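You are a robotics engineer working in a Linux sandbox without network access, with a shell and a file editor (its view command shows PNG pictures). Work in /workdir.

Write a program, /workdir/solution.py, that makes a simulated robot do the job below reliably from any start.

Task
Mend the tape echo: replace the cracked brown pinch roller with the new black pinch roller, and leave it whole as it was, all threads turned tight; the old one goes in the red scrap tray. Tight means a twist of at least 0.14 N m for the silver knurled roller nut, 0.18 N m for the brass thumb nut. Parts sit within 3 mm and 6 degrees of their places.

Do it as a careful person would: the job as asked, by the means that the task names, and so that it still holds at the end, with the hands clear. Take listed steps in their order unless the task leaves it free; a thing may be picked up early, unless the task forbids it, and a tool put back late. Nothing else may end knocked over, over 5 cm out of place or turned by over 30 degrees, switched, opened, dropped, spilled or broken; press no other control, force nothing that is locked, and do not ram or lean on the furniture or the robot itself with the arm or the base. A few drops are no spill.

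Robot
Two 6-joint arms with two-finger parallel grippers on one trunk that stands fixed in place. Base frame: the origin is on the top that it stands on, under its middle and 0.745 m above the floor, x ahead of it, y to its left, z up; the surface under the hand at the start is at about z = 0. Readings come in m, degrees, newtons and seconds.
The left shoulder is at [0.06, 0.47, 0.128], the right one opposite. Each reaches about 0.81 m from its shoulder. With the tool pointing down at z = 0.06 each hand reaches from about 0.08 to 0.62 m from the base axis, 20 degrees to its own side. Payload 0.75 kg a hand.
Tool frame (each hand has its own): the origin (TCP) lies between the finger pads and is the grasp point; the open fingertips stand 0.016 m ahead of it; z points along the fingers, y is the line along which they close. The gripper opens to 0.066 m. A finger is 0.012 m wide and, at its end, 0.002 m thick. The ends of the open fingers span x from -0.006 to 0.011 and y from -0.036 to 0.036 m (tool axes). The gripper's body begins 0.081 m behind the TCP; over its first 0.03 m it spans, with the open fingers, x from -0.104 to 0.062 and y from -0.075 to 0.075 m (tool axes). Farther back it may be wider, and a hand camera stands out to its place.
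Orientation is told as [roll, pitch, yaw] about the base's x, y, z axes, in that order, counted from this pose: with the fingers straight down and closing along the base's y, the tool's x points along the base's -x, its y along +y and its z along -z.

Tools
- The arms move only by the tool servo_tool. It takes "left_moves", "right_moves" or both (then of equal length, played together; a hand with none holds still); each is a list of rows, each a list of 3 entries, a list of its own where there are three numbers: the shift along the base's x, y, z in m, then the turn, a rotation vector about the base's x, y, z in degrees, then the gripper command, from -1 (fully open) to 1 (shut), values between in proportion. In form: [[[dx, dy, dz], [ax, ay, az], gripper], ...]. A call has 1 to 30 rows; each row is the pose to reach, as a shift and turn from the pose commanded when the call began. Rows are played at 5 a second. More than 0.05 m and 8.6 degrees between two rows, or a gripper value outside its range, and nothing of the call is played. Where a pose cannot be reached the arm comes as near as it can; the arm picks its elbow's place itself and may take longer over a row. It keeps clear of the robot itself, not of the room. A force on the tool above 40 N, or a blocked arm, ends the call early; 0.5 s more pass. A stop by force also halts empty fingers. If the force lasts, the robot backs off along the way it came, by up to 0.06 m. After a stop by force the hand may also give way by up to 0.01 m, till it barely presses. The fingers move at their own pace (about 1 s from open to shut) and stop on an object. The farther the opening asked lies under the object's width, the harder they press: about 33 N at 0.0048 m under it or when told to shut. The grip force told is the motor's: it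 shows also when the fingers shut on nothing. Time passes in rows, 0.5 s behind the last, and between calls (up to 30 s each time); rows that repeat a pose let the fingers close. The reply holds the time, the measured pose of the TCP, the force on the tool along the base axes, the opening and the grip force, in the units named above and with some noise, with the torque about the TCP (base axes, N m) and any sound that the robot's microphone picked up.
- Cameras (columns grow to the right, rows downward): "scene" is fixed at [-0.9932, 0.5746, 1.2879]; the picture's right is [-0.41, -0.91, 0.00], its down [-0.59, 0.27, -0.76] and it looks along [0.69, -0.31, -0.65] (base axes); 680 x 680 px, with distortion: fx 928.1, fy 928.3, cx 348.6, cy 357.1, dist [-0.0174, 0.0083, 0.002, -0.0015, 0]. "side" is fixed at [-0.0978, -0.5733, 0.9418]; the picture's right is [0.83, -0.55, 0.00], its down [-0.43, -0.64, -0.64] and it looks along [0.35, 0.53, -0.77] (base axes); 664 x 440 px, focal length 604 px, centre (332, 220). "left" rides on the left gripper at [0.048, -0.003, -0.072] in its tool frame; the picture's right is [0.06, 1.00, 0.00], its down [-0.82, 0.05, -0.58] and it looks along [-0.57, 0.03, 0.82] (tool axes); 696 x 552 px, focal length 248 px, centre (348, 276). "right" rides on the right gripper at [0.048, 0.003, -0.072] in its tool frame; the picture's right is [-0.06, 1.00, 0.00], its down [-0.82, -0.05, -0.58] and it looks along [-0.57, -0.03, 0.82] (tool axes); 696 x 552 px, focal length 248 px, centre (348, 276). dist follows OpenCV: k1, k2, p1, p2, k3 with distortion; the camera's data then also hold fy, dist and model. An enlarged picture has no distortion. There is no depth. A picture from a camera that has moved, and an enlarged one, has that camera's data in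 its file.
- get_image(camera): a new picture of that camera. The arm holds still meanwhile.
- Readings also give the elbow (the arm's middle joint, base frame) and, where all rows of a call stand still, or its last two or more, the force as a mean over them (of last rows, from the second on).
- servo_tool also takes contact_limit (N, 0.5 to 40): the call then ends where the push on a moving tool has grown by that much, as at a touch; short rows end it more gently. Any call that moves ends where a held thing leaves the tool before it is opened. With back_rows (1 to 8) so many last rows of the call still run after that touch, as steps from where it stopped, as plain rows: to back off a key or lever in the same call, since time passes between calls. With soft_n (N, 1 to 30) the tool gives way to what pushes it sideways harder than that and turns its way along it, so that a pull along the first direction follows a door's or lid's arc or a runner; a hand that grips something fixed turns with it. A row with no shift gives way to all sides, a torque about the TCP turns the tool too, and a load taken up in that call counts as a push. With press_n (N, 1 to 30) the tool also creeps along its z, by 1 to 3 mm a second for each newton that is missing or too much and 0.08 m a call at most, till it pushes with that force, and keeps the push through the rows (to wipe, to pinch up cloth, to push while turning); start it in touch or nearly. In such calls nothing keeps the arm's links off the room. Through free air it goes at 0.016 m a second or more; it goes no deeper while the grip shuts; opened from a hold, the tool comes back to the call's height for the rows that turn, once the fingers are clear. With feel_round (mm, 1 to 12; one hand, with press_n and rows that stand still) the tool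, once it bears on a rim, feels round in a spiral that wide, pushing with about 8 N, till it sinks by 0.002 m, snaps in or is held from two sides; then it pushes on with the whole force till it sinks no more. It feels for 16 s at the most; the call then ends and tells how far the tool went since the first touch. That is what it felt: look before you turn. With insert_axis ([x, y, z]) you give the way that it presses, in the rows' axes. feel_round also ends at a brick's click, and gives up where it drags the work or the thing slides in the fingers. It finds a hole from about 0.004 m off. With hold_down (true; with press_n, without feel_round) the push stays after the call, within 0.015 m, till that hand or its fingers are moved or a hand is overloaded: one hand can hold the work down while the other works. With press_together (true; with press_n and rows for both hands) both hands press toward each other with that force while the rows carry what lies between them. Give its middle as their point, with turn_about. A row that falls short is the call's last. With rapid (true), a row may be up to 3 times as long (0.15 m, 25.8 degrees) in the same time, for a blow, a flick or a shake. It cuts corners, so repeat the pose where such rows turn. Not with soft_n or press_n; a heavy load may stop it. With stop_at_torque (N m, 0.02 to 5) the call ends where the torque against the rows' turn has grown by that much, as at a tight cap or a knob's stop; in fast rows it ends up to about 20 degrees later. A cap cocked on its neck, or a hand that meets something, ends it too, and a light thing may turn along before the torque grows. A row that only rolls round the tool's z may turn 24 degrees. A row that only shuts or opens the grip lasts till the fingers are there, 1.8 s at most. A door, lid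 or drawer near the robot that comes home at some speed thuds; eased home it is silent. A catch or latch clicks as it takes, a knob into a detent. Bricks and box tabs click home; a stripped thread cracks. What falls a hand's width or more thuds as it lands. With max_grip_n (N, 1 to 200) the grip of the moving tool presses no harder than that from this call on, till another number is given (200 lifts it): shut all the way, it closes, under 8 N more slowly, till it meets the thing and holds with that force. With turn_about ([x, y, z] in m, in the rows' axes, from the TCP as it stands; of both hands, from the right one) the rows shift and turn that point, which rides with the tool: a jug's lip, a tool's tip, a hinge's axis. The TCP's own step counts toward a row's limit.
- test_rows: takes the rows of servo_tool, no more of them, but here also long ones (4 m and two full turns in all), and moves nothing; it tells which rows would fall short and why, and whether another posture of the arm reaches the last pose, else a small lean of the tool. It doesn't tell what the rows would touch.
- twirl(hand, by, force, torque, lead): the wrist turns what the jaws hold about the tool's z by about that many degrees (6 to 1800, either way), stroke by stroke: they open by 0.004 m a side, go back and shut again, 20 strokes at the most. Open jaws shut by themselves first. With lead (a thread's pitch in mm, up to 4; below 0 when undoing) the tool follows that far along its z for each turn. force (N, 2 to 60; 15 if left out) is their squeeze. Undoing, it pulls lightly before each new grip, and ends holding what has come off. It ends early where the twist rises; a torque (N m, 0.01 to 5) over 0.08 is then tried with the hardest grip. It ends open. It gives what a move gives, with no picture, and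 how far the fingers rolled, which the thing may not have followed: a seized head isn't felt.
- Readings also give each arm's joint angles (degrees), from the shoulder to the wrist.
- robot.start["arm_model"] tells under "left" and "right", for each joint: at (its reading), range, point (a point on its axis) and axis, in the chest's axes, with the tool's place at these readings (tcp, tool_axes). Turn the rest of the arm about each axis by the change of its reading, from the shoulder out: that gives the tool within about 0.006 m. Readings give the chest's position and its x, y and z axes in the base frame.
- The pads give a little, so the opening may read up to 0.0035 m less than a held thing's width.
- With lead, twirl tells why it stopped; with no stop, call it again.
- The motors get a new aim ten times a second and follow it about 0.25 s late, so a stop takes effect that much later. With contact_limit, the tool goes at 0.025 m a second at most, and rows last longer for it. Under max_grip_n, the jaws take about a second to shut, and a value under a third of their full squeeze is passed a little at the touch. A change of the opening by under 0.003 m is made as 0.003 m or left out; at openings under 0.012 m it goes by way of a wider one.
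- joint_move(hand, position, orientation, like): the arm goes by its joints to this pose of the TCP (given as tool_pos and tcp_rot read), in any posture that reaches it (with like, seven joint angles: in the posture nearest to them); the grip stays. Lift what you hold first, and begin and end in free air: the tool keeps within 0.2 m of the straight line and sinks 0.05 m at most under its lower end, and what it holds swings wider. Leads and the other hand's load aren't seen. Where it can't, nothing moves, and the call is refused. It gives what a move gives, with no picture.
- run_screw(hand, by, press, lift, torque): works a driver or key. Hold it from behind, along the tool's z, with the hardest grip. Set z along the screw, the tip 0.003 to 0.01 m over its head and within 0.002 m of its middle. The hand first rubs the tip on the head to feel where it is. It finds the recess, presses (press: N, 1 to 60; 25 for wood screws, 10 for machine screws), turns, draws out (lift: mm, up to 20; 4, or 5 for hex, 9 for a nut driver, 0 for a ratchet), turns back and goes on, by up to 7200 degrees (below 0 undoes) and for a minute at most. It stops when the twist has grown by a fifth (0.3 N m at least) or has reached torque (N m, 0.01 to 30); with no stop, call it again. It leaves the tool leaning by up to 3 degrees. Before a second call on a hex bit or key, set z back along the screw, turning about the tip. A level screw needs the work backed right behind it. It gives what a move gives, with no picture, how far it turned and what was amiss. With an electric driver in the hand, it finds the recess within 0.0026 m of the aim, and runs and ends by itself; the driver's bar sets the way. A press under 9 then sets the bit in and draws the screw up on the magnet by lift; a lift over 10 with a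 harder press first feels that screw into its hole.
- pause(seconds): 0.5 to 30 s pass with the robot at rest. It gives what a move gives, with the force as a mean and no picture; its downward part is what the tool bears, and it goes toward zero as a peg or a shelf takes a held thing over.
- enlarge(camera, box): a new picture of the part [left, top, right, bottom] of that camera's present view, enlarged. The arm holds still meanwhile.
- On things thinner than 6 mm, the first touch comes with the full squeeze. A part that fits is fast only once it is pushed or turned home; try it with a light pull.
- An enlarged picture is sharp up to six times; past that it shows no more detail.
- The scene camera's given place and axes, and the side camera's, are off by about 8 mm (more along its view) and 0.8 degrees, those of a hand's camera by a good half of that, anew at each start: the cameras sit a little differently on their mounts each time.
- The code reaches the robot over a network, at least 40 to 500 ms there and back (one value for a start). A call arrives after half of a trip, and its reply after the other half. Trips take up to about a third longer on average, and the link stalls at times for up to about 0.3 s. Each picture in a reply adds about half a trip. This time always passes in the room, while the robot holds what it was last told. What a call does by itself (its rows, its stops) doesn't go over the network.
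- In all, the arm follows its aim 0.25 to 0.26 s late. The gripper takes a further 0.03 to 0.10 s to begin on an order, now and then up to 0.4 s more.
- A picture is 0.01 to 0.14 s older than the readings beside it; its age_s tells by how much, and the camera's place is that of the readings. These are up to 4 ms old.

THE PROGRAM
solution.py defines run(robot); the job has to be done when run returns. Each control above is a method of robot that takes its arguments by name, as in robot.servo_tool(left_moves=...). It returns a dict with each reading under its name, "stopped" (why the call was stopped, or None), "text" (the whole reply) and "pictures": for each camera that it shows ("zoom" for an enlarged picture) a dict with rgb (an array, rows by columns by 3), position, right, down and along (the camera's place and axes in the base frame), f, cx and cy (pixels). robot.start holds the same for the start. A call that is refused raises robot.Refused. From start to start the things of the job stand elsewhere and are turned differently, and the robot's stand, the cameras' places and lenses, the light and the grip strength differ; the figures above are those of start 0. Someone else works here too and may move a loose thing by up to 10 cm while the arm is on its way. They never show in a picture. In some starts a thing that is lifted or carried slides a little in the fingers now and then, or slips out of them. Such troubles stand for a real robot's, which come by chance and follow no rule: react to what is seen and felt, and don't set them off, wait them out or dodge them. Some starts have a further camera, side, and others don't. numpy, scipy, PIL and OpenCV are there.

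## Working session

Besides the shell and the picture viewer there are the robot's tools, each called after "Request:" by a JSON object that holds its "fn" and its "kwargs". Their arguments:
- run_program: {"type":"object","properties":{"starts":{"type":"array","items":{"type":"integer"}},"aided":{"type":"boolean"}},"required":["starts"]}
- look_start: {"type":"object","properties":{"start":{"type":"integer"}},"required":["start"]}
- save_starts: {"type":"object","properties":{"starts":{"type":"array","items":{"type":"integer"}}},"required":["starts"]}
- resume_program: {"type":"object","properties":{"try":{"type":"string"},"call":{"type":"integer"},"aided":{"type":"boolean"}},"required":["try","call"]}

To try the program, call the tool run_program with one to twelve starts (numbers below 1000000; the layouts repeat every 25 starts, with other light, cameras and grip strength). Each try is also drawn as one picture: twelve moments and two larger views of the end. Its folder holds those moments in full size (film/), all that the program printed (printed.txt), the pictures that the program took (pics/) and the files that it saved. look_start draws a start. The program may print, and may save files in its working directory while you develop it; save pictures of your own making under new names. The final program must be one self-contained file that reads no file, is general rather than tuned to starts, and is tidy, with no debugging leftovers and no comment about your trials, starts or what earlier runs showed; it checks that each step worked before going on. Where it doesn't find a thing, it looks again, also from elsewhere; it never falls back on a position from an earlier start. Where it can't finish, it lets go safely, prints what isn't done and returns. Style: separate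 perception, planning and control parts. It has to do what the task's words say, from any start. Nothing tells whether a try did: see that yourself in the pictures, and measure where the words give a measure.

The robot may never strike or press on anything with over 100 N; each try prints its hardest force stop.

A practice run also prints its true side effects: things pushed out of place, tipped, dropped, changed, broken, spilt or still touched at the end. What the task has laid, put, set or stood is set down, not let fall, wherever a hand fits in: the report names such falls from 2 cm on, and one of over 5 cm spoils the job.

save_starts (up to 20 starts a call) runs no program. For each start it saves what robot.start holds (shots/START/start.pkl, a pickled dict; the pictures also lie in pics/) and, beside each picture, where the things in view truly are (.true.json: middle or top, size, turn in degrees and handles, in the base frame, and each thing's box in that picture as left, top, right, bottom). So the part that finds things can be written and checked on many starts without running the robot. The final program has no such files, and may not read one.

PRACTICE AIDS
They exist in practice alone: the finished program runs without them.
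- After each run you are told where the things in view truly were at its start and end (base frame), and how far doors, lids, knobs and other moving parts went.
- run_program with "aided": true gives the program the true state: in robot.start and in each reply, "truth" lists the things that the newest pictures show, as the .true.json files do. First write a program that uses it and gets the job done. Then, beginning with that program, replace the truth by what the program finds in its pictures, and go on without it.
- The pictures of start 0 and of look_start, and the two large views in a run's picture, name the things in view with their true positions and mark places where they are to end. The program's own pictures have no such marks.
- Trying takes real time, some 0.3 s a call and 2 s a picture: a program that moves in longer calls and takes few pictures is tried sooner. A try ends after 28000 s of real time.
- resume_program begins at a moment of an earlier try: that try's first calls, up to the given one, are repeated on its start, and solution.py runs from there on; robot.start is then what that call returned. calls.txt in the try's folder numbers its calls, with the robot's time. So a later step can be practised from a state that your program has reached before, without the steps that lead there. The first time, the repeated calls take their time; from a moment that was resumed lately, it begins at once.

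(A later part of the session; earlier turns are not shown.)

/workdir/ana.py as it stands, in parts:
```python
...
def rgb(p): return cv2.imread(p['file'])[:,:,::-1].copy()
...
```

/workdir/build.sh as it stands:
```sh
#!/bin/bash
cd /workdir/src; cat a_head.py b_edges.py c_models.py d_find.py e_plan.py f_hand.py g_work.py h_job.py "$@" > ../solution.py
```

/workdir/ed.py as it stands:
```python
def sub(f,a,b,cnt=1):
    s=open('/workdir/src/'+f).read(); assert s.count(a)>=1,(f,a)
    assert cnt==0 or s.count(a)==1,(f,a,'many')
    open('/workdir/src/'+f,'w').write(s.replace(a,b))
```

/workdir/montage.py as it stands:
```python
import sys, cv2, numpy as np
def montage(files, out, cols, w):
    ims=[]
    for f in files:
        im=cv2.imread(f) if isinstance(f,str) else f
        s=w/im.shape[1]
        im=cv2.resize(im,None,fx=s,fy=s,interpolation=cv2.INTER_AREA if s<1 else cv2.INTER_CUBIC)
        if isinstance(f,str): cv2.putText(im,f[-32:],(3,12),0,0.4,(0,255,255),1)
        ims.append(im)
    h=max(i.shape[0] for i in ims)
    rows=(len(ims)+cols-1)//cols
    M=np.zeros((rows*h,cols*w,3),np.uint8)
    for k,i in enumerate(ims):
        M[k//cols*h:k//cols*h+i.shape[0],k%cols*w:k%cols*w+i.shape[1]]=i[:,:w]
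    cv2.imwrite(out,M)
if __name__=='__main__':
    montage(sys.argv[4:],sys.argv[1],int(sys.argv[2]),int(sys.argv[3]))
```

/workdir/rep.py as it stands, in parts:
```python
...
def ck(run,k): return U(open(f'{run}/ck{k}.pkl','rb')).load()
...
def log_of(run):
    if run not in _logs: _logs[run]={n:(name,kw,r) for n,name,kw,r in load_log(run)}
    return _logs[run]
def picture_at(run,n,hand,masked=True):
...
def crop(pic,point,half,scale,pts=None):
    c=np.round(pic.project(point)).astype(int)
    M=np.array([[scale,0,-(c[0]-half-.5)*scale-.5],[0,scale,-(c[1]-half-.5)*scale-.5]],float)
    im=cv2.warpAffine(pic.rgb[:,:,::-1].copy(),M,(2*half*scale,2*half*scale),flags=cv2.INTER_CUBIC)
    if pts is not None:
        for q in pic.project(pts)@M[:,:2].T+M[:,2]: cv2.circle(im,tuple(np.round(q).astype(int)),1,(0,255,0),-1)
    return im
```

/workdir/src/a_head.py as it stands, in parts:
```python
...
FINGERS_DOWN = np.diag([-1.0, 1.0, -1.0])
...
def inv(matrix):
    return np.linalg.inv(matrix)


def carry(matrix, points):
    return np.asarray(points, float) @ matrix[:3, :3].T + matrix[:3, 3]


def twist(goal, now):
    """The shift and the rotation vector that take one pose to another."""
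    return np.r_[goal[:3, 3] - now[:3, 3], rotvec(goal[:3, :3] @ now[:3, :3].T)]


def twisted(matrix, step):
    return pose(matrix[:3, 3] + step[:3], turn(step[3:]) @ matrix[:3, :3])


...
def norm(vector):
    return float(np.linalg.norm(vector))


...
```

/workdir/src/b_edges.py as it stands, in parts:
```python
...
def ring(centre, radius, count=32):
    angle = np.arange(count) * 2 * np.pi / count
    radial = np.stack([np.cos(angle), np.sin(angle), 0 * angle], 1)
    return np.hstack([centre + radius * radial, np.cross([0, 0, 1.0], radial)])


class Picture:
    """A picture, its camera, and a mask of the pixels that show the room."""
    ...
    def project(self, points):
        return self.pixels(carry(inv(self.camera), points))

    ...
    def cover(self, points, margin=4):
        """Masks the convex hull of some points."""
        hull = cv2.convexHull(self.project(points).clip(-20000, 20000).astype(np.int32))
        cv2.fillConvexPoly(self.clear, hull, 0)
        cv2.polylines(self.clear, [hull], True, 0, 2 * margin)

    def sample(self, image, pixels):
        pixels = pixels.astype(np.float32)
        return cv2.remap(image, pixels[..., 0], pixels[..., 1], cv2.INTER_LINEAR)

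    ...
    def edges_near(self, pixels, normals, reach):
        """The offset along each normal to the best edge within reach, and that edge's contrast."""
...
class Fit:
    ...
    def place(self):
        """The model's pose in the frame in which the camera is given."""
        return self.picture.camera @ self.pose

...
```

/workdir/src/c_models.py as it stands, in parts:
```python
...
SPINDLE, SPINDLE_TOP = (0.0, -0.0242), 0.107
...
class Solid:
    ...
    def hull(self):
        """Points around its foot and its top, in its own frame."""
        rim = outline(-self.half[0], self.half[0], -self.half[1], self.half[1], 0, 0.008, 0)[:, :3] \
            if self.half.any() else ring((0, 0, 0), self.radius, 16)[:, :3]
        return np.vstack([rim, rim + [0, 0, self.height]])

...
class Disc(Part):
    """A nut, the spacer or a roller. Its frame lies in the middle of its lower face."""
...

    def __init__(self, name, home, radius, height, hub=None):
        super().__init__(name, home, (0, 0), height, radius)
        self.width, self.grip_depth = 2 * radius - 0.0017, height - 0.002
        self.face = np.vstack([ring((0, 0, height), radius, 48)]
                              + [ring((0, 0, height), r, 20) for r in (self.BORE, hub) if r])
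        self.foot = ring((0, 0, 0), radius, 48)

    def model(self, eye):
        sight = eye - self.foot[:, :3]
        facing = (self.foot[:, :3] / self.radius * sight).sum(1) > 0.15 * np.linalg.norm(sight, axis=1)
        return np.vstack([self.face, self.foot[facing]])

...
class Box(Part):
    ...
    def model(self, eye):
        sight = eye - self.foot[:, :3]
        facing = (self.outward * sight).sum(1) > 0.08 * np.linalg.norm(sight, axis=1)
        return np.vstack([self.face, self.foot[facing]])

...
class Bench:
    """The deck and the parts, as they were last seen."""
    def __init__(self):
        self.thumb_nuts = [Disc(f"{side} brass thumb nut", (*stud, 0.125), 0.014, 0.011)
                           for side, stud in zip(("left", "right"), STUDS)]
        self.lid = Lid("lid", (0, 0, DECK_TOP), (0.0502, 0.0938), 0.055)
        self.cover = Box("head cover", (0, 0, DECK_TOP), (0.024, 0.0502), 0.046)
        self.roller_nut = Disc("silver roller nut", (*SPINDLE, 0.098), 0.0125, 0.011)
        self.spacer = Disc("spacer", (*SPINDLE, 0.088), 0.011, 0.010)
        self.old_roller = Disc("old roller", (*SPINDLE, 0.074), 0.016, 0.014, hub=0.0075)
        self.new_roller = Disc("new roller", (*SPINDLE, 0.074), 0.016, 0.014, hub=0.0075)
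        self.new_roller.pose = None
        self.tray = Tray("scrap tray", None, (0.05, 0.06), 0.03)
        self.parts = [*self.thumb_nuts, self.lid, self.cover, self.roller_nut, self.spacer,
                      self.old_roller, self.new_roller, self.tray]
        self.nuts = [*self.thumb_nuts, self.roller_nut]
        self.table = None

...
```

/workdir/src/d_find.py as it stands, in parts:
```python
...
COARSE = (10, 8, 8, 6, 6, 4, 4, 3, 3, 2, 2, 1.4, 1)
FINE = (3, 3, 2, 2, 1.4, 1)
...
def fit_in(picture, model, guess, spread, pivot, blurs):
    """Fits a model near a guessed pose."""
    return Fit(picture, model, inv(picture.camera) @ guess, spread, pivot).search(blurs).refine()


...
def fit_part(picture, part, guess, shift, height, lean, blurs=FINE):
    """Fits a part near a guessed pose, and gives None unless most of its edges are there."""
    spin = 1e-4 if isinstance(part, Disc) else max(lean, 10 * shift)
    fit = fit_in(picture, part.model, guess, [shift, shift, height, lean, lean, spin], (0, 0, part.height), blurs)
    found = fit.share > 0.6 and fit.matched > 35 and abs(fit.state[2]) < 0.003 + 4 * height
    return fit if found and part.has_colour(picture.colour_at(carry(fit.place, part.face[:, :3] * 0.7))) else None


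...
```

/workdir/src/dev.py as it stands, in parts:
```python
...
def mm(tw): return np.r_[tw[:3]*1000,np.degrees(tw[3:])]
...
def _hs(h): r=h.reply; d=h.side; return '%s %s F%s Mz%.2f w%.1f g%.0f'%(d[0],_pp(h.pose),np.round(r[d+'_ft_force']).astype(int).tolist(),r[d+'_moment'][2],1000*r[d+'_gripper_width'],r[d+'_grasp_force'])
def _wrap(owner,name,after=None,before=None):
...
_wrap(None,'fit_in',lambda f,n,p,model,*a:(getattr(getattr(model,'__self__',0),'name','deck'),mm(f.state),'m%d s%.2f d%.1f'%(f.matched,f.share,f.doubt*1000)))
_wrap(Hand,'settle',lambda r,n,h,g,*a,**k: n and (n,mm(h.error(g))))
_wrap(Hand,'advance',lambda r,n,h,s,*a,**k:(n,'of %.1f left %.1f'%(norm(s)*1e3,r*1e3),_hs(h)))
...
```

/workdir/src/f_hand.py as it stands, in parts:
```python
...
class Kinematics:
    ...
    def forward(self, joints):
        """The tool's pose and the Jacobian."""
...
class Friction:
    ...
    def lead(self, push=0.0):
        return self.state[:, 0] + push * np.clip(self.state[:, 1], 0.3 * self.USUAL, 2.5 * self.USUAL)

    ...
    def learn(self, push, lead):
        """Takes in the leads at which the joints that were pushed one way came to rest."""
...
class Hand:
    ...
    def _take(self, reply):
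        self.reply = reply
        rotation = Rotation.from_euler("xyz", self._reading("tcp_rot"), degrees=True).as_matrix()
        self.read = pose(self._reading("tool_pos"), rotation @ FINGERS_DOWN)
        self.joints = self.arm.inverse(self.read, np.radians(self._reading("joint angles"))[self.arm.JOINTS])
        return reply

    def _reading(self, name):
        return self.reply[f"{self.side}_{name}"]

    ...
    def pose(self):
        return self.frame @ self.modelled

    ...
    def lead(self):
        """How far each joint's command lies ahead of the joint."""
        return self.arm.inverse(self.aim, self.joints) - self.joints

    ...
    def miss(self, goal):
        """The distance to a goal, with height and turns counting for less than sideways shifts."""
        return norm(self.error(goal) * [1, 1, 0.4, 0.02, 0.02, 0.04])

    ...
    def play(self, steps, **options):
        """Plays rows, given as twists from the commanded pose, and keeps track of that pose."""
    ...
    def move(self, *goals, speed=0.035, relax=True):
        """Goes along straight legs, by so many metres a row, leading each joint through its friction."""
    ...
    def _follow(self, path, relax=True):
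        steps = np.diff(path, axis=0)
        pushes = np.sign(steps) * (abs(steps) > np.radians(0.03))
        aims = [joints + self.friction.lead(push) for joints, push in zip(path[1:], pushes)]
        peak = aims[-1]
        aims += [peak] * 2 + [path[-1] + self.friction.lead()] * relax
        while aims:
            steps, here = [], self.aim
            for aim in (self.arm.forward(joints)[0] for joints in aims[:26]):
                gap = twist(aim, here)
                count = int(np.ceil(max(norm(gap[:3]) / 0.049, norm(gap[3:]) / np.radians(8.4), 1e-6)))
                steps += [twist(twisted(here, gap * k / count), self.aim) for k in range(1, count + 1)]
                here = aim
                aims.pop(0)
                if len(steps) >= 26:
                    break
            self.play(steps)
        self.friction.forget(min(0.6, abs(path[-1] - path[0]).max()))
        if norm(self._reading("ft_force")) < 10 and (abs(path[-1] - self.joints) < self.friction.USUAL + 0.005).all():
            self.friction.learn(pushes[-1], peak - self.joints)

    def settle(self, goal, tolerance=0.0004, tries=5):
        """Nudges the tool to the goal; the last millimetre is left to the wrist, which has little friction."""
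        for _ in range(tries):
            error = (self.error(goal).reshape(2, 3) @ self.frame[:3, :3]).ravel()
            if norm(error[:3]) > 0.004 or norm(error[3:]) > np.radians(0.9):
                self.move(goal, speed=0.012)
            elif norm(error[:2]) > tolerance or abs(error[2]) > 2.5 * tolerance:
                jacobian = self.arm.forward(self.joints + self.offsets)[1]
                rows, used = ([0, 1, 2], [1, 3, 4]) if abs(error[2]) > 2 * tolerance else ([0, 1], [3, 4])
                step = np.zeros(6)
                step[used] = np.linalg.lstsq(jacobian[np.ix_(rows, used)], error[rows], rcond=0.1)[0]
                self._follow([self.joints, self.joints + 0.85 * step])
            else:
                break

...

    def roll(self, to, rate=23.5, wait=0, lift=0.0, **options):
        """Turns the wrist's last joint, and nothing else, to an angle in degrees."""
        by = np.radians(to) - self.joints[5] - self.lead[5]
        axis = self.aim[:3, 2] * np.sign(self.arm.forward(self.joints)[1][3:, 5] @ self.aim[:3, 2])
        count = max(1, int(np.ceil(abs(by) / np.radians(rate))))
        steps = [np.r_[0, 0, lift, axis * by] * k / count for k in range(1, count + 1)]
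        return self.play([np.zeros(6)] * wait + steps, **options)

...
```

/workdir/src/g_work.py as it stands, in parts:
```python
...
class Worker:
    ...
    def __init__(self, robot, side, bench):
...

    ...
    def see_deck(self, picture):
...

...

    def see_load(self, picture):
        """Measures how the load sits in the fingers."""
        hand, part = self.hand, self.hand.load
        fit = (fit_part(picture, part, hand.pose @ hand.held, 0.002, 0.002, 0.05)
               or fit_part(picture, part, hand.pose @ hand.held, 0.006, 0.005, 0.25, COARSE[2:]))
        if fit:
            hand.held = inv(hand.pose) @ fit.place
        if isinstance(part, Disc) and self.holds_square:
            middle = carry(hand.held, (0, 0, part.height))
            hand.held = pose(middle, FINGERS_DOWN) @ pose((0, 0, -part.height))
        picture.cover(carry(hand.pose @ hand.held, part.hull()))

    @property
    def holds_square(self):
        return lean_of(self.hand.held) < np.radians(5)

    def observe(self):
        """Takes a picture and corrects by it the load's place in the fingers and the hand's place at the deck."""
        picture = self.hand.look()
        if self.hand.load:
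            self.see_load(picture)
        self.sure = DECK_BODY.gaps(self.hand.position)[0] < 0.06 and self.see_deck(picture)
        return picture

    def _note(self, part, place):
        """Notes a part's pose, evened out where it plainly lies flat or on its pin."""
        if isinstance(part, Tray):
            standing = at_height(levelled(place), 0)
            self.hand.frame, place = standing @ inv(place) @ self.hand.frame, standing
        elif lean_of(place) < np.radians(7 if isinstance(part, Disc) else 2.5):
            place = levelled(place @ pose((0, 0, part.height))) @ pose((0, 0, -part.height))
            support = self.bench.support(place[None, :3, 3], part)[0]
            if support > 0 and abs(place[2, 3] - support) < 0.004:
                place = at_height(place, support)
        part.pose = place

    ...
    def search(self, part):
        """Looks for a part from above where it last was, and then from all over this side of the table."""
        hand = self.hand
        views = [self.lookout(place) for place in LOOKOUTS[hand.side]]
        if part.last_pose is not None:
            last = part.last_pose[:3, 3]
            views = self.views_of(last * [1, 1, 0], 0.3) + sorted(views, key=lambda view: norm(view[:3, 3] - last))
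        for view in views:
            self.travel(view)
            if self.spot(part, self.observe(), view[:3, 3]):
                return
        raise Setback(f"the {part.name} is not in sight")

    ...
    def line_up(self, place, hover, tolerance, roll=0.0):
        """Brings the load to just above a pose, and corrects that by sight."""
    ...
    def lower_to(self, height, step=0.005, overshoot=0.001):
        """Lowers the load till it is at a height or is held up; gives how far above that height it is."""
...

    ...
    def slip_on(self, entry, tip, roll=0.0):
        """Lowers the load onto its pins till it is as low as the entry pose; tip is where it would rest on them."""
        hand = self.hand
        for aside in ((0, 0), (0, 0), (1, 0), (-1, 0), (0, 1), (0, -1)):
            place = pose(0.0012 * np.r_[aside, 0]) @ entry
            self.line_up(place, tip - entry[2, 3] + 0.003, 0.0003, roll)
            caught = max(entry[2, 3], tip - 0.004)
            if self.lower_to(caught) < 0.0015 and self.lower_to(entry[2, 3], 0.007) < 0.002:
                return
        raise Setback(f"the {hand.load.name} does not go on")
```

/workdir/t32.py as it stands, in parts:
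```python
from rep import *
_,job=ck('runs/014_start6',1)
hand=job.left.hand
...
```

```bash
cd /workdir && cat > t31.py <<'EOF'
from rep import *
from montage import montage
run='runs/018_start6'
ims=[]
for n,pos in [(417,(-.0417,-.0751,.07)),(420,(-.0408,-.0752,.07)),(423,(-.0408,-.0752,.07)),(486,(0,-.0242,.074))]:
    _,job=ck('runs/015_start6',8); b=job.bench; w=job.right
    part=b.new_roller
    part.pose=pose(pos)
    pic=picture_at(run,n,w.hand); ok=w.see_deck(pic)
    f=fit_in(pic,part.model,pose(pos),[.003,.003,.0001,.001,.001,1e-4],(0,0,part.height),FINE)
    c=f.place[:3,3]+[0,0,part.height]
    eye=pic.camera[:3,3]-c; a0=np.arctan2(eye[1],eye[0])
    def radii(r0,angs,span):
        rs=r0+np.arange(-span,span,.00005)
        d=np.stack([np.cos(angs),np.sin(angs),0*angs],1)
        P=c+rs[None,:,None]*d[:,None]
        v=pic.sample(pic.image,pic.project(P)); v=cv2.GaussianBlur(v,(9,1),2)
        g=np.linalg.norm(v[:,4:]-v[:,:-4],axis=2); j=g.argmax(1)
        return rs[2:-2][j],d,g.max(1)
    def circ(r0,angs,span):
        r,d,g=radii(r0,angs,span)
        s=least_squares(lambda x:(r-x[0]-d[:,:2]@x[1:])/.00015,[r0,0,0],loss='cauchy',x_scale=1e-3).x
        return np.round(s*1000,2)
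    print(n,part.name,'pos',np.round(c[:2]*1000,1),'outer',circ(part.radius,a0+np.radians(np.arange(70,291,4)),.0012),'bore',circ(.0034,np.radians(np.arange(0,360,10)),.001), 'hub %s'%circ(.00735,np.radians(np.arange(0,360,10)),.001))
    ims.append(crop(pic,f.place[:3,3]+[0,0,part.height/2],50,4,carry(f.place,part.model(carry(inv(f.place),pic.camera[:3,3]))[:,:3])))
for n in (432,436,448,465):
    pic=picture_at(run,n,w.hand); h=w.hand; part.pose=None; h.load=part; h.held=pose((0,0,.019),FINGERS_DOWN); w.see_load(pic); T=h.pose@h.held
    ims.append(crop(pic,T[:3,3]+[0,0,.007],66,3,carry(T,part.model(carry(inv(T),pic.camera[:3,3]))[:,:3])))
montage(ims,'m.png',4,400)
EOF
python3 t31.py
cat > t35.py <<'EOF'
from rep import *
run=sys.argv[1]; a,b=map(int,sys.argv[2:4])
_,job=ck('runs/015_start6',8); h=job.right.hand
L=log_of(run); prev=None
for n in range(a,b):
    name,kw,r=L[n]
    if name!='servo_tool': print(n,name); continue
    h._take(r); q=h.joints.copy()
    if prev is not None:
        rows=[np.r_[x[0],np.radians(x[1])] for x in kw['right_moves']]
        J=h.arm.forward(q)[1]
        print(n,len(rows),'peak',np.round(np.degrees(np.linalg.solve(J,rows[-2 if len(rows)>1 else 0])),2),'last',np.round(np.degrees(np.linalg.solve(J,rows[-1])),2),'got',np.round(np.degrees(q-prev),2))
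    prev=q
EOF
python3 t35.py runs/018_start6 431 477
```

```text
417 new roller pos [-41.  -75.3] outer [15.85  0.05 -0.04] bore [ 3.12 -0.19  0.04] hub [ 7.49 -0.23  0.08]
420 new roller pos [-41.3 -75.3] outer [15.76 -0.5  -0.  ] bore [ 3.18  0.02 -0.03] hub [ 7.57 -0.03  0.04]
423 new roller pos [-41.4 -75.3] outer [15.67 -0.56  0.03] bore [ 3.2   0.07 -0.02] hub [ 7.4  -0.06  0.07]
486 new roller pos [ -0.1 -24.7] outer [15.88 -0.42 -0.19] bore [3.41 0.37 0.21] hub [7.62 0.03 0.04]
432 get_image
433 4 peak [-0.52  0.38  1.45  0.53 -1.75 -0.61] last [-0.32  0.38  1.09  0.4  -1.47 -0.5 ] got [-0.3   0.04  1.07  0.5  -1.47 -0.57]
434 4 peak [-0.    0.84 -0.04 -0.23  0.4   0.01] last [-0.    0.01 -0.04 -0.11  0.12  0.01] got [-0.02  0.28 -0.03 -0.37  0.27  0.11]
435 4 peak [-0.02 -0.01 -0.03  0.2  -0.27  0.1 ] last [-0.02 -0.01 -0.03  0.13 -0.03  0.1 ] got [ 0.01  0.03 -0.05  0.23 -0.02 -0.17]
436 get_image
437 4 peak [-0.02 -0.77 -0.22  0.01  0.72 -0.19] last [-0.02  0.07 -0.25  0.01  0.46 -0.2 ] got [-0.12 -0.02 -0.05  0.15  0.59 -0.26]
438 4 peak [-0.09 -0.03  0.15  0.14 -0.42 -0.23] last [-0.09 -0.03  0.15  0.14 -0.2  -0.23] got [ 0.06 -0.   -0.04 -0.   -0.45  0.05]
439 4 peak [ 0.06 -0.   -0.04 -0.16  0.26  0.06] last [ 0.06 -0.   -0.04 -0.09  0.06  0.05] got [-0.01 -0.01  0.03 -0.   -0.02 -0.01]
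440 4 peak [-0.01 -0.01  0.03 -0.09  0.24 -0.01] last [-0.01 -0.01  0.03 -0.01  0.01 -0.01] got [-0.01 -0.02  0.02 -0.   -0.   -0.01]
441 4 peak [-0.01 -0.01  0.02  0.    0.26 -0.01] last [-0.01 -0.01  0.02  0.    0.01 -0.01] got [-0.04  0.04 -0.06  0.04  0.25 -0.15]
442 get_image
443 4 peak [-0.12  0.24 -0.27  0.12  0.54 -0.2 ] last [-0.12  0.24 -0.27  0.12  0.3  -0.2 ] got [-0.02 -0.   -0.03  0.04  0.26 -0.03]
444 4 peak [ 0.06 -0.21  0.18 -0.18 -0.45  0.02] last [ 0.06 -0.21  0.18 -0.09 -0.22  0.02] got [-0.01 -0.04  0.02 -0.26 -0.3  -0.03]
445 4 peak [-0.01 -0.04  0.02  0.13 -0.03 -0.03] last [-0.01 -0.04  0.02  0.05 -0.03 -0.03] got [-0.07  0.   -0.    0.23 -0.04 -0.25]
446 4 peak [-0.07  0.    0.    0.17  0.22 -0.25] last [-0.07  0.   -0.    0.11 -0.   -0.25] got [-0.04 -0.01 -0.01  0.19  0.26 -0.29]
447 4 peak [-0.03 -0.01 -0.01 -0.02 -0.22 -0.29] last [-0.03 -0.01 -0.01  0.03 -0.03 -0.29] got [-0.14  0.01 -0.01  0.08 -0.06 -0.17]
448 get_image
449 4 peak [-0.19  0.22 -0.24  0.36  0.53 -0.22] last [-0.19  0.22 -0.24  0.29  0.31 -0.21] got [ 0.01  0.04 -0.21 -0.02  0.31 -0.07]
450 4 peak [ 0.62 -1.25  0.89 -0.71 -0.93  1.22] last [ 0.42 -0.44  0.5  -0.61 -0.72  1.11] got [ 0.25 -0.01  0.43 -0.43 -0.99  0.88]
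451 4 peak [-0.06 -0.88  0.01  0.28  0.25 -0.13] last [-0.06 -0.01 -0.02  0.17  0.08 -0.13] got [-0.06 -0.09  0.03  0.29  0.1  -0.26]
452 4 peak [-0.06 -0.94  0.06  0.06  0.19 -0.25] last [-0.06 -0.06  0.03  0.06  0.01 -0.26] got [-0.03 -0.03 -0.01 -0.02  0.18 -0.02]
453 get_image
454 5 peak [-0.11  1.56  0.61  0.1  -0.94 -0.18] last [-0.11  0.69  0.26  0.1  -0.76 -0.18] got [-0.14  0.69  0.01  0.13 -0.53 -0.29]
455 4 peak [ 0.22  0.96  0.75  0.   -0.76  0.15] last [ 0.    0.12  0.37  0.   -0.52 -0.  ] got [ 0.09 -0.17  0.2  -0.1  -0.33  0.22]
456 4 peak [-0.22  0.84  0.38  0.09 -0.23 -0.16] last [ 0.  0. -0. -0. -0.  0.] got [-0.1  -0.03  0.03  0.17 -0.12 -0.17]
457 4 peak [-0.05 -1.78 -1.99  0.05  2.55 -0.01] last [-0.05 -0.86 -1.63  0.06  2.28 -0.02] got [ 0.07 -0.73 -1.03  0.14  1.78  0.06]
458 11 peak [-0.19 -1.29 -0.53  0.81  0.95 44.73] last [-0.15 -0.39 -0.05  0.45  0.6  44.97] got [ 0.31 -0.31 -0.27 -0.59  0.45 45.4 ]
459 get_image
460 4 peak [ 0.33  1.21  1.75 -0.21 -1.74  0.69] last [ 0.11  0.32  1.27 -0.13 -1.41  0.53] got [ 0.11  0.31  1.69 -0.16 -1.53  0.64]
461 4 peak [-0.01 -1.18  0.21  0.02 -0.72  0.04] last [-0.01 -0.29  0.18  0.02 -0.43  0.04] got [-0.03 -0.18 -0.05 -0.04 -0.28  0.18]
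462 4 peak [-0.03 -0.95 -0.02  0.12  0.03  0.17] last [-0.03 -0.04 -0.05  0.04  0.03  0.18] got [-0.01 -0.18 -0.05 -0.08  0.02  0.21]
463 4 peak [-0.02 -0.04 -0.05  0.21  0.39  0.2 ] last [-0.02 -0.04 -0.05  0.1   0.09  0.21] got [ 0.03 -0.06  0.01  0.19  0.27  0.17]
464 4 peak [ 0.03  0.94 -0.01 -0.03 -0.33  0.17] last [ 0.03  0.05  0.   -0.03 -0.06  0.17] got [ 0.04  0.03  0.03 -0.05 -0.57  0.55]
465 get_image
466 4 peak [ 0.18  1.05 -0.69 -0.13  0.58 -0.84] last [-0.03  0.17 -0.24 -0.02  0.31 -0.69] got [-0.    0.24 -0.48 -0.08  0.85 -0.87]
467 4 peak [ 0.05  1.05 -0.15 -0.09  0.49  0.22] last [ 0.04  0.16 -0.13 -0.09  0.25  0.22] got [-0.02  0.13 -0.01 -0.04  0.18 -0.  ]
468 get_image
469 4 peak [-0.14  0.11 -0.18  0.31  0.44 -0.15] last [-0.14  0.11 -0.18  0.21  0.21 -0.15] got [-0.09  0.01 -0.05  0.41  0.18 -0.02]
470 4 peak [ 0.03 -0.13  0.12 -0.14 -0.39  0.12] last [ 0.02 -0.13  0.13 -0.06 -0.15  0.12] got [-0.05  0.   -0.03 -0.21  0.   -0.08]
471 4 peak [-0.05  0.99 -0.04  0.13 -0.29 -0.08] last [-0.05  0.1  -0.03  0.06 -0.02 -0.08] got [ 0.01  0.06  0.02  0.01 -0.19  0.  ]
472 get_image
473 4 peak [-0.08  0.15 -0.19  0.21  0.47 -0.07] last [-0.08  0.15 -0.19  0.13  0.21 -0.07] got [ 0.01  0.1  -0.18 -0.    0.08  0.01]
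474 4 peak [ 0.1  -0.07  0.03 -0.11  0.31  0.08] last [ 0.1  -0.07  0.03 -0.11  0.02  0.08] got [-0.   -0.01 -0.01 -0.    0.02  0.  ]
475 4 peak [ 0.   -0.01 -0.01  0.    0.36 -0.  ] last [ 0.   -0.01 -0.01  0.    0.05  0.  ] got [ 0.01 -0.02  0.03  0.   -0.    0.01]
476 4 peak [ 0.01 -0.02  0.03 -0.01  0.32  0.  ] last [ 0.01 -0.02  0.03 -0.01  0.    0.01] got [ 0.01 -0.02  0.03  0.   -0.    0.01]
```

View /workdir/m.png

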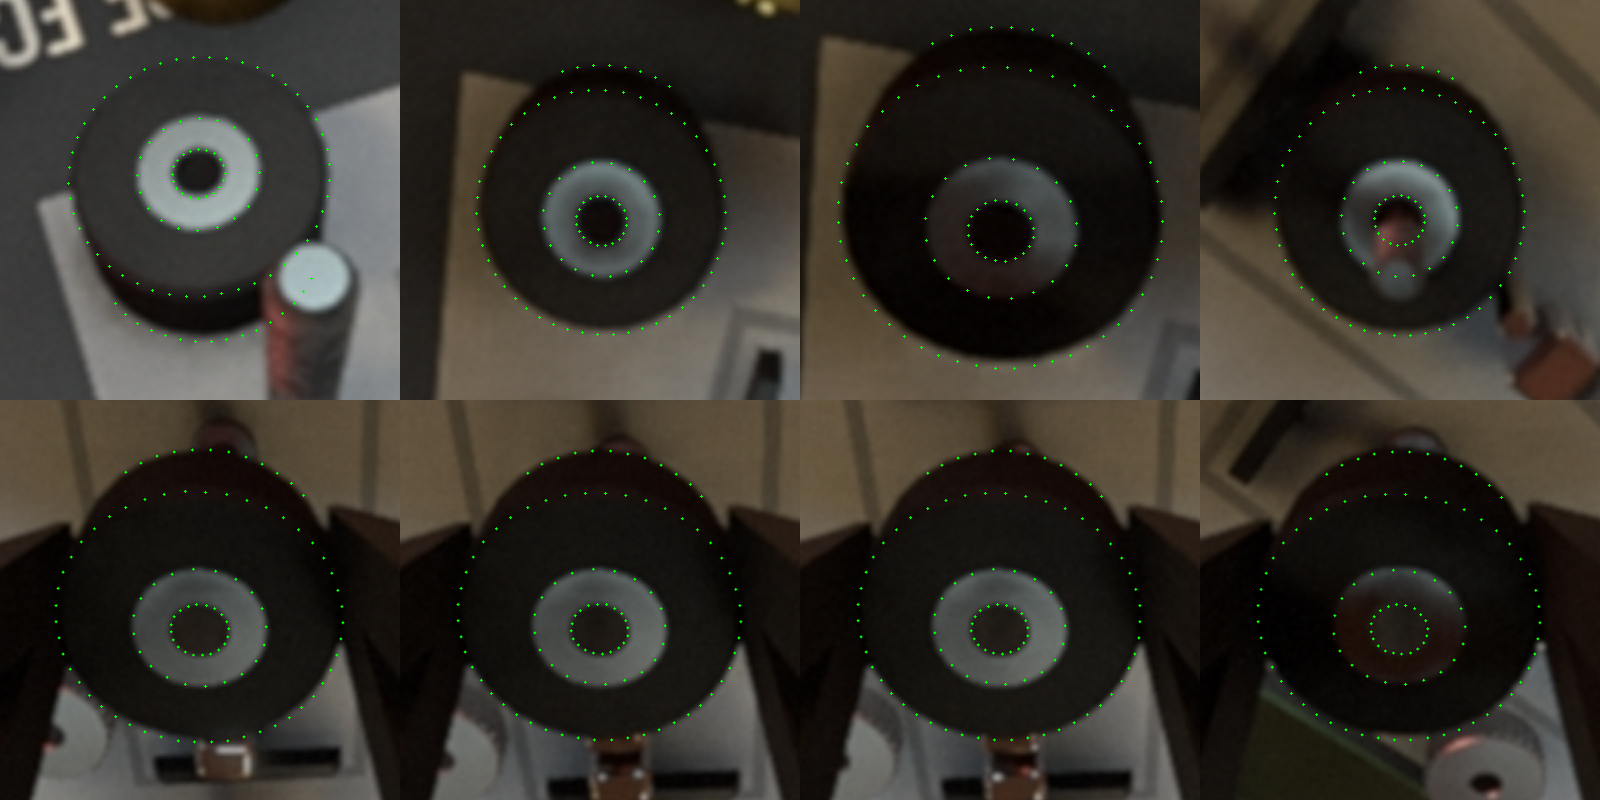

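```bash
cd /workdir && cat > t36.py <<'EOF'
from rep import *
import copy
A,B,C='runs/014_start6','runs/015_start6','runs/018_start6'
cases=[(A,50,1,'n0',(0,.076,.125)),(A,54,1,'n0',(0,.076,.125)),(A,108,1,'n0',(-.0837,-.0593,.07)),(A,112,2,'n1',(0,-.076,.125)),(A,115,2,'n1',(0,-.076,.125)),(A,174,2,'n1',(-.082,-.11,.07)),
 (A,233,5,'s',(0,-.0242,.098)),(A,237,5,'s',(0,-.0242,.098)),(A,297,5,'s',(.041,.028,.07)),(A,300,6,'sp',(0,-.0242,.088)),(A,303,6,'sp',(0,-.0242,.088)),(A,324,6,'sp',(.041,-.074,.07)),(A,327,7,'o',(0,-.0242,.074)),(A,331,7,'o',(0,-.0242,.074)),(A,350,7,'o',(.032,.113,.07)),
 (C,417,8,'r',(-.0417,-.0751,.07)),(C,420,8,'r',(-.0408,-.0752,.07)),(C,423,8,'r',(-.0408,-.0752,.07)),(C,486,8,'r',(0,-.0242,.074))]
def remodel(part,r,c):
    h=part.height
    part.face=np.vstack([ring((0,0,h-c),r,48),part.face[48:]]); part.foot=ring((0,0,c),r,48)
res={}
for run,n,k,key,pos in cases:
    _,job=ck(A if k<8 else B,k); b=job.bench; w=job.right
    for x,y in zip(b.parts,Bench().parts): x.__dict__.update({k:v for k,v in y.__dict__.items() if k not in ('pose','last_pose')})
    part={'n0':b.thumb_nuts[0],'n1':b.thumb_nuts[1],'s':b.roller_nut,'sp':b.spacer,'o':b.old_roller,'r':b.new_roller}[key]
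    part.pose=pose(pos); out=[]
    for g in (1,2.2):
        pic=picture_at(run,n,w.hand)
        if g>1:
            lin=cv2.GaussianBlur((pic.rgb.astype(np.float32)/255)**g,(0,0),.7); old=pic.edges_near
            def en(pixels,normals,reach,pic=pic,lin=lin):
                o,c=Picture.edges_near(pic,pixels,normals,reach); im=pic.image; pic.image=lin*255
                o2,c2=Picture.edges_near(pic,pixels+o[:,None]*normals,normals,1.5); pic.image=im
                return o+np.where(c2>0,o2,0),c
            pic.edges_near=en
        w.see_deck(pic)
        for c in (0,.0005,.001):
            remodel(part,part.radius,c)
            f=fit_in(pic,part.model,pose(pos),[.002,.002,.003,.01,.01,1e-4],(0,0,part.height),FINE)
            out.append('%5.1f/%.2f'%(f.state[2]*1000,f.share))
    print(n,key.ljust(3),' '.join(out[:3]),' | ',' '.join(out[3:]))
EOF
python3 t36.py
```

```text
50 n0   -1.8/0.63  -1.8/0.62   2.5/0.82  |   -2.7/0.63  -2.5/0.64   1.4/0.80
54 n0   -0.3/0.88   1.0/0.88   2.0/0.85  |   -0.9/0.86   0.1/0.88   1.0/0.83
108 n0   -0.9/0.87   0.4/0.91   1.1/0.89  |   -0.3/0.81   0.2/0.88   1.3/0.91
112 n1    0.9/0.79   1.7/0.81   2.5/0.80  |   -0.2/0.77   0.6/0.71   1.3/0.70
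115 n1    0.6/0.83   1.5/0.88   2.5/0.88  |    0.2/0.80   1.1/0.80   2.4/0.73
174 n1   -0.6/0.90   0.4/0.96   1.5/0.96  |   -0.3/0.88   0.4/0.93   1.2/0.89
233 s    -1.1/0.78   0.7/0.71   2.5/0.73  |   -2.3/0.72   0.8/0.67  -0.4/0.79
237 s     0.4/0.77   2.7/0.77   3.0/0.80  |    2.3/0.69   3.1/0.64   2.9/0.70
297 s    -1.9/0.82  -0.6/0.79   0.0/0.79  |   -2.0/0.86  -0.3/0.88   0.7/0.81
300 sp    1.0/0.90   1.8/0.86   2.7/0.85  |   -0.4/0.84   0.5/0.82   1.4/0.76
303 sp    0.3/0.81   1.2/0.78   2.0/0.80  |   -0.5/0.73   0.6/0.74   1.3/0.70
324 sp    0.6/1.00   1.4/0.96   2.1/0.91  |   -0.8/1.00  -0.1/0.96   0.2/0.88
327 o    -0.4/0.83   0.2/0.85   0.8/0.85  |   -0.1/0.80   0.4/0.82   1.0/0.85
331 o    -0.9/0.91  -0.2/0.92   0.3/0.92  |   -0.4/0.82  -0.1/0.88   0.5/0.87
350 o     0.3/0.94   0.4/0.96   0.8/0.96  |   -0.6/0.90  -0.9/0.94  -0.5/0.94
417 r    -2.5/0.88  -1.2/0.88  -0.0/0.90  |   -1.8/0.81  -0.5/0.89   0.5/0.89
420 r    -2.5/0.93  -1.5/0.93  -0.8/0.93  |   -1.4/0.87  -0.7/0.87   0.1/0.91
423 r    -2.1/0.84  -1.5/0.94  -0.8/0.95  |   -1.4/0.91  -0.7/0.95   0.1/0.94
486 r    -2.3/0.78  -1.3/0.80  -0.4/0.80  |   -1.1/0.79  -0.4/0.80   0.3/0.79
```

```bash
cd /workdir && python3 - <<'EOF'
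from ed import sub
sub('c_models.py','''    def __init__(self, name, home, radius, height, hub=None):''','''    def __init__(self, name, home, radius, height, hub=None, bevel=0.0):''')
sub('c_models.py','np.vstack([ring((0, 0, height), radius, 48)]','np.vstack([ring((0, 0, height - bevel), radius, 48)]')
sub('c_models.py','self.foot = ring((0, 0, 0), radius, 48)','self.foot = ring((0, 0, bevel), radius, 48)')
sub('c_models.py','facing = (self.foot[:, :3] / self.radius * sight).sum(1)','facing = (self.foot[:, :2] / self.radius * sight[:, :2]).sum(1)')
sub('c_models.py','''Disc("old roller", (*SPINDLE, 0.074), 0.016, 0.014, hub=0.0075)''','''Disc("old roller", (*SPINDLE, 0.074), 0.016, 0.014, hub=0.0075, bevel=0.0005)''')
sub('c_models.py','''Disc("new roller", (*SPINDLE, 0.074), 0.016, 0.014, hub=0.0075)''','''Disc("new roller", (*SPINDLE, 0.074), 0.016, 0.014, hub=0.0075, bevel=0.0013)''')
sub('c_models.py','0.011, 0.010)','0.0111, 0.010)')
s=open('src/f_hand.py').read()
a=s.index('    def settle('); b=s.index('    def roll(self')
s=s[:a]+'''    def nudge(self, goal, slack=0.0):
        """Takes a small step to a goal: up or down by the shoulder, sideways by the wrist with its little friction."""
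        error = (self.error(goal).reshape(2, 3) @ self.frame[:3, :3]).ravel()
        jacobian = self.arm.forward(self.joints + self.offsets)[1]
        rows, used = ([0, 1, 2, 5], [1, 3, 4, 5]) if abs(error[2]) > slack else ([0, 1, 5], [3, 4, 5])
        step = np.zeros(6)
        step[used] = 0.9 * np.linalg.lstsq(jacobian[np.ix_(rows, used)], error[rows], rcond=0.05)[0]
        push = np.sign(step) * (abs(step) > np.radians([0, 0.03, 0, 0.04, 0.04, 0.15]))
        before, kept = self.joints, self.joints + self.lead
        peak, easy = [np.where(push, before + step + self.friction.lead(way), kept) for way in (push, 0)]
        self.play([twist(self.arm.forward(aim)[0], self.aim) for aim in (peak, peak, peak, easy)])
        if self.unloaded:
            stuck = (self.joints - before) * push < np.minimum(0.2 * abs(step), np.radians(0.04))
            self.friction.learn(push, peak - self.joints + stuck * push * np.radians(0.15))

    def settle(self, goal, tolerance=0.0004, tries=5):
        """Brings the tool to a goal that is near."""
        for _ in range(tries):
            error = self.error(goal)
            if norm(error[:3]) > 0.004 or norm(error[3:5]) > np.radians(1.3):
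                self.move(goal, speed=0.012)
            elif self.miss(goal) > tolerance:
                self.nudge(goal, 2 * tolerance)
            else:
                break

    def advance(self, shift, step=0.005, overshoot=0.0):
        """Goes by a shift in steps so short that the soft arm presses only lightly on what it meets.

        Gives the distance that was left when it was held up.
        """
        start, length = self.pose, norm(shift)
        way, done, stalls = np.asarray(shift) / length, 0.0, 0
        while done < length - 0.0007 and stalls < (2 if length - done > 0.0015 else 1):
            wanted = min(done + step, length + overshoot)
            goal = twisted(start, np.r_[way * wanted, 0, 0, 0])
            if length < 0.008 and overshoot < 0.003:
                self.nudge(goal)
            else:
                self.move(goal, speed=0.004)
            before, done = done, (self.position - start[:3, 3]) @ way
            stalls = stalls + 1 if done - before < 0.25 * (wanted - before) else 0
        return length - done

'''+s[b:]
open('src/f_hand.py','w').write(s)
sub('f_hand.py','''        if norm(self._reading("ft_force")) < 10 and (abs''','''        if self.unloaded and (abs''')
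sub('f_hand.py','''    @property
    def modelled(self):''','''    @property
    def unloaded(self):
        return norm(self._reading("ft_force")) < 6

    @property
    def modelled(self):''')
sub('f_hand.py','''        """The distance to a goal, with height and turns counting for less than sideways shifts."""
        return norm(self.error(goal) * [1, 1, 0.4, 0.02, 0.02, 0.04])''','''        """The distance to a goal, with height and turns counting for less than sideways shifts."""
        return norm(self.error(goal) * [1, 1, 0.3, 0.005, 0.005, 0.03])''')
s=open('src/g_work.py').read()
a=s.index('    def see_load('); b=s.index('    @property\n    def holds_square')
s=s[:a]+'''    def see_load(self, picture):
        """Measures how the load sits in the fingers.

        One picture tells its depth only roughly, so that is taken as known unless it has shifted.
        """
        hand, part = self.hand, self.hand.load
        guess = hand.pose @ hand.held
        fit = fit_part(picture, part, guess, 0.002, 0.0001, 0.03)
        if not fit or abs((fit.place - guess)[:3, 3] @ hand.pose[:3, 0]) > 0.0008:
            fit = (fit_part(picture, part, guess, 0.002, 0.002, 0.05)
                   or fit_part(picture, part, guess, 0.006, 0.005, 0.25, COARSE[2:]))
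        if fit:
            hand.held = inv(hand.pose) @ fit.place
        if isinstance(part, Disc) and self.holds_square:
            middle = carry(hand.held, (0, 0, part.height / 2))
            hand.held = pose(middle, FINGERS_DOWN) @ pose((0, 0, -part.height / 2))
        picture.cover(carry(hand.pose @ hand.held, part.hull()))

'''+s[b:]
open('src/g_work.py','w').write(s)
sub('g_work.py','''            if support > 0 and abs(place[2, 3] - support) < 0.004:
''','''            if norm((place - part.home)[:2, 3]) < 0.003:
                support = part.home[2, 3]
            if support > 0 and abs(place[2, 3] - support) < 0.003:
''')
sub('g_work.py','''            self.line_up(place, tip - entry[2, 3] + 0.003, 0.0003, roll)
            caught = max(entry[2, 3], tip - 0.004)
            if self.lower_to(caught) < 0.0015''','''            self.line_up(place, tip - entry[2, 3] + 0.0025, 0.0003, roll)
            caught = max(entry[2, 3], tip - 0.004)
            if self.lower_to(caught, 0.003) < 0.0015''')
sub('dev.py','''_wrap(Hand,'settle',''','''_wrap(Hand,'nudge',lambda r,n,h,g,*a,**k: VERBOSE and (mm(h.error(g)),_hs(h)))
_wrap(Hand,'settle',''')
EOF
printf "RESUME=('015_start6',8)\nVERBOSE=True\n" > src/res.py; ./build.sh dev.py res.py x1.py; python3 -c "import solution"
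```

```text
(no output)
```

Request:
{"fn": "resume_program", "kwargs": {"try": "015_start6", "call": 383}}

```text
start 6: the program ran to its end; ended at 1244 s after 295 calls; force stops 0; side effects: none; picture: runs/019_start6/film.png
truly, at the start (base frame, m): tape echo deck middle [0.205, -0.172, 0.069], turned -67.0 degrees; new black pinch roller middle [0.21, -0.451, 0.015], turned 107.0 degrees; green deck lid middle [0.227, -0.163, 0.109], turned -67.0 degrees; brass thumb nut middle [0.197, -0.093, 0.13], turned -67.0 degrees; brass thumb nut middle [0.257, -0.233, 0.131], turned -67.0 degrees; echo scrap top [0.245, 0.169, 0.004], turned -101.0 degrees; yellow tour t-shirt middle [0.356, 0.486, 0.031], its own corners (two of the hem, then the upper outer ends) [[0.368, 0.454, 0.009], [0.375, 0.48, 0.001], [0.443, 0.544, 0.001], [0.257, 0.459, 0.002]], the middle of its top edge [0.34, 0.53, 0.002], 21% lying open; tape echo leaflet middle [0.539, -0.385, 0.133], turned -93.0 degrees; spare part board middle [0.244, -0.403, 0.009], turned -92.0 degrees; red scrap tray middle [0.245, 0.169, 0.015], turned -101.0 degrees
truly, at the end (base frame, m): tape echo deck middle [0.205, -0.172, 0.069], turned -67.0 degrees; new black pinch roller middle [0.236, -0.184, 0.081], turned 74.0 degrees; white spacer collar middle [0.236, -0.184, 0.093], turned -87.0 degrees; green deck lid middle [0.357, -0.072, 0.039], turned -67.0 degrees; silver knurled roller nut middle [0.236, -0.185, 0.104], turned -40.0 degrees; black head cover middle [0.226, -0.161, 0.097], turned -67.0 degrees; brass thumb nut middle [0.174, -0.249, 0.076], turned 176.0 degrees; brass thumb nut middle [0.195, -0.294, 0.076], turned -162.0 degrees; cracked brown pinch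 roller middle [0.247, 0.171, 0.011], turned -99.0 degrees; echo scrap top [0.245, 0.168, 0.004], turned -101.0 degrees; spare part board middle [0.244, -0.402, 0.009], turned -92.0 degrees; yellow tour t-shirt middle [0.356, 0.486, 0.031], its own corners (two of the hem, then the upper outer ends) [[0.368, 0.454, 0.009], [0.375, 0.48, 0.001], [0.443, 0.544, 0.001], [0.257, 0.459, 0.002]], the middle of its top edge [0.34, 0.53, 0.002], 21% lying open; red scrap tray middle [0.245, 0.168, 0.015], turned -101.0 degrees; tape echo leaflet middle [0.539, -0.385, 0.133], turned -93.0 degrees
failed fit the head cover Setback('the head cover is not in its place')
```

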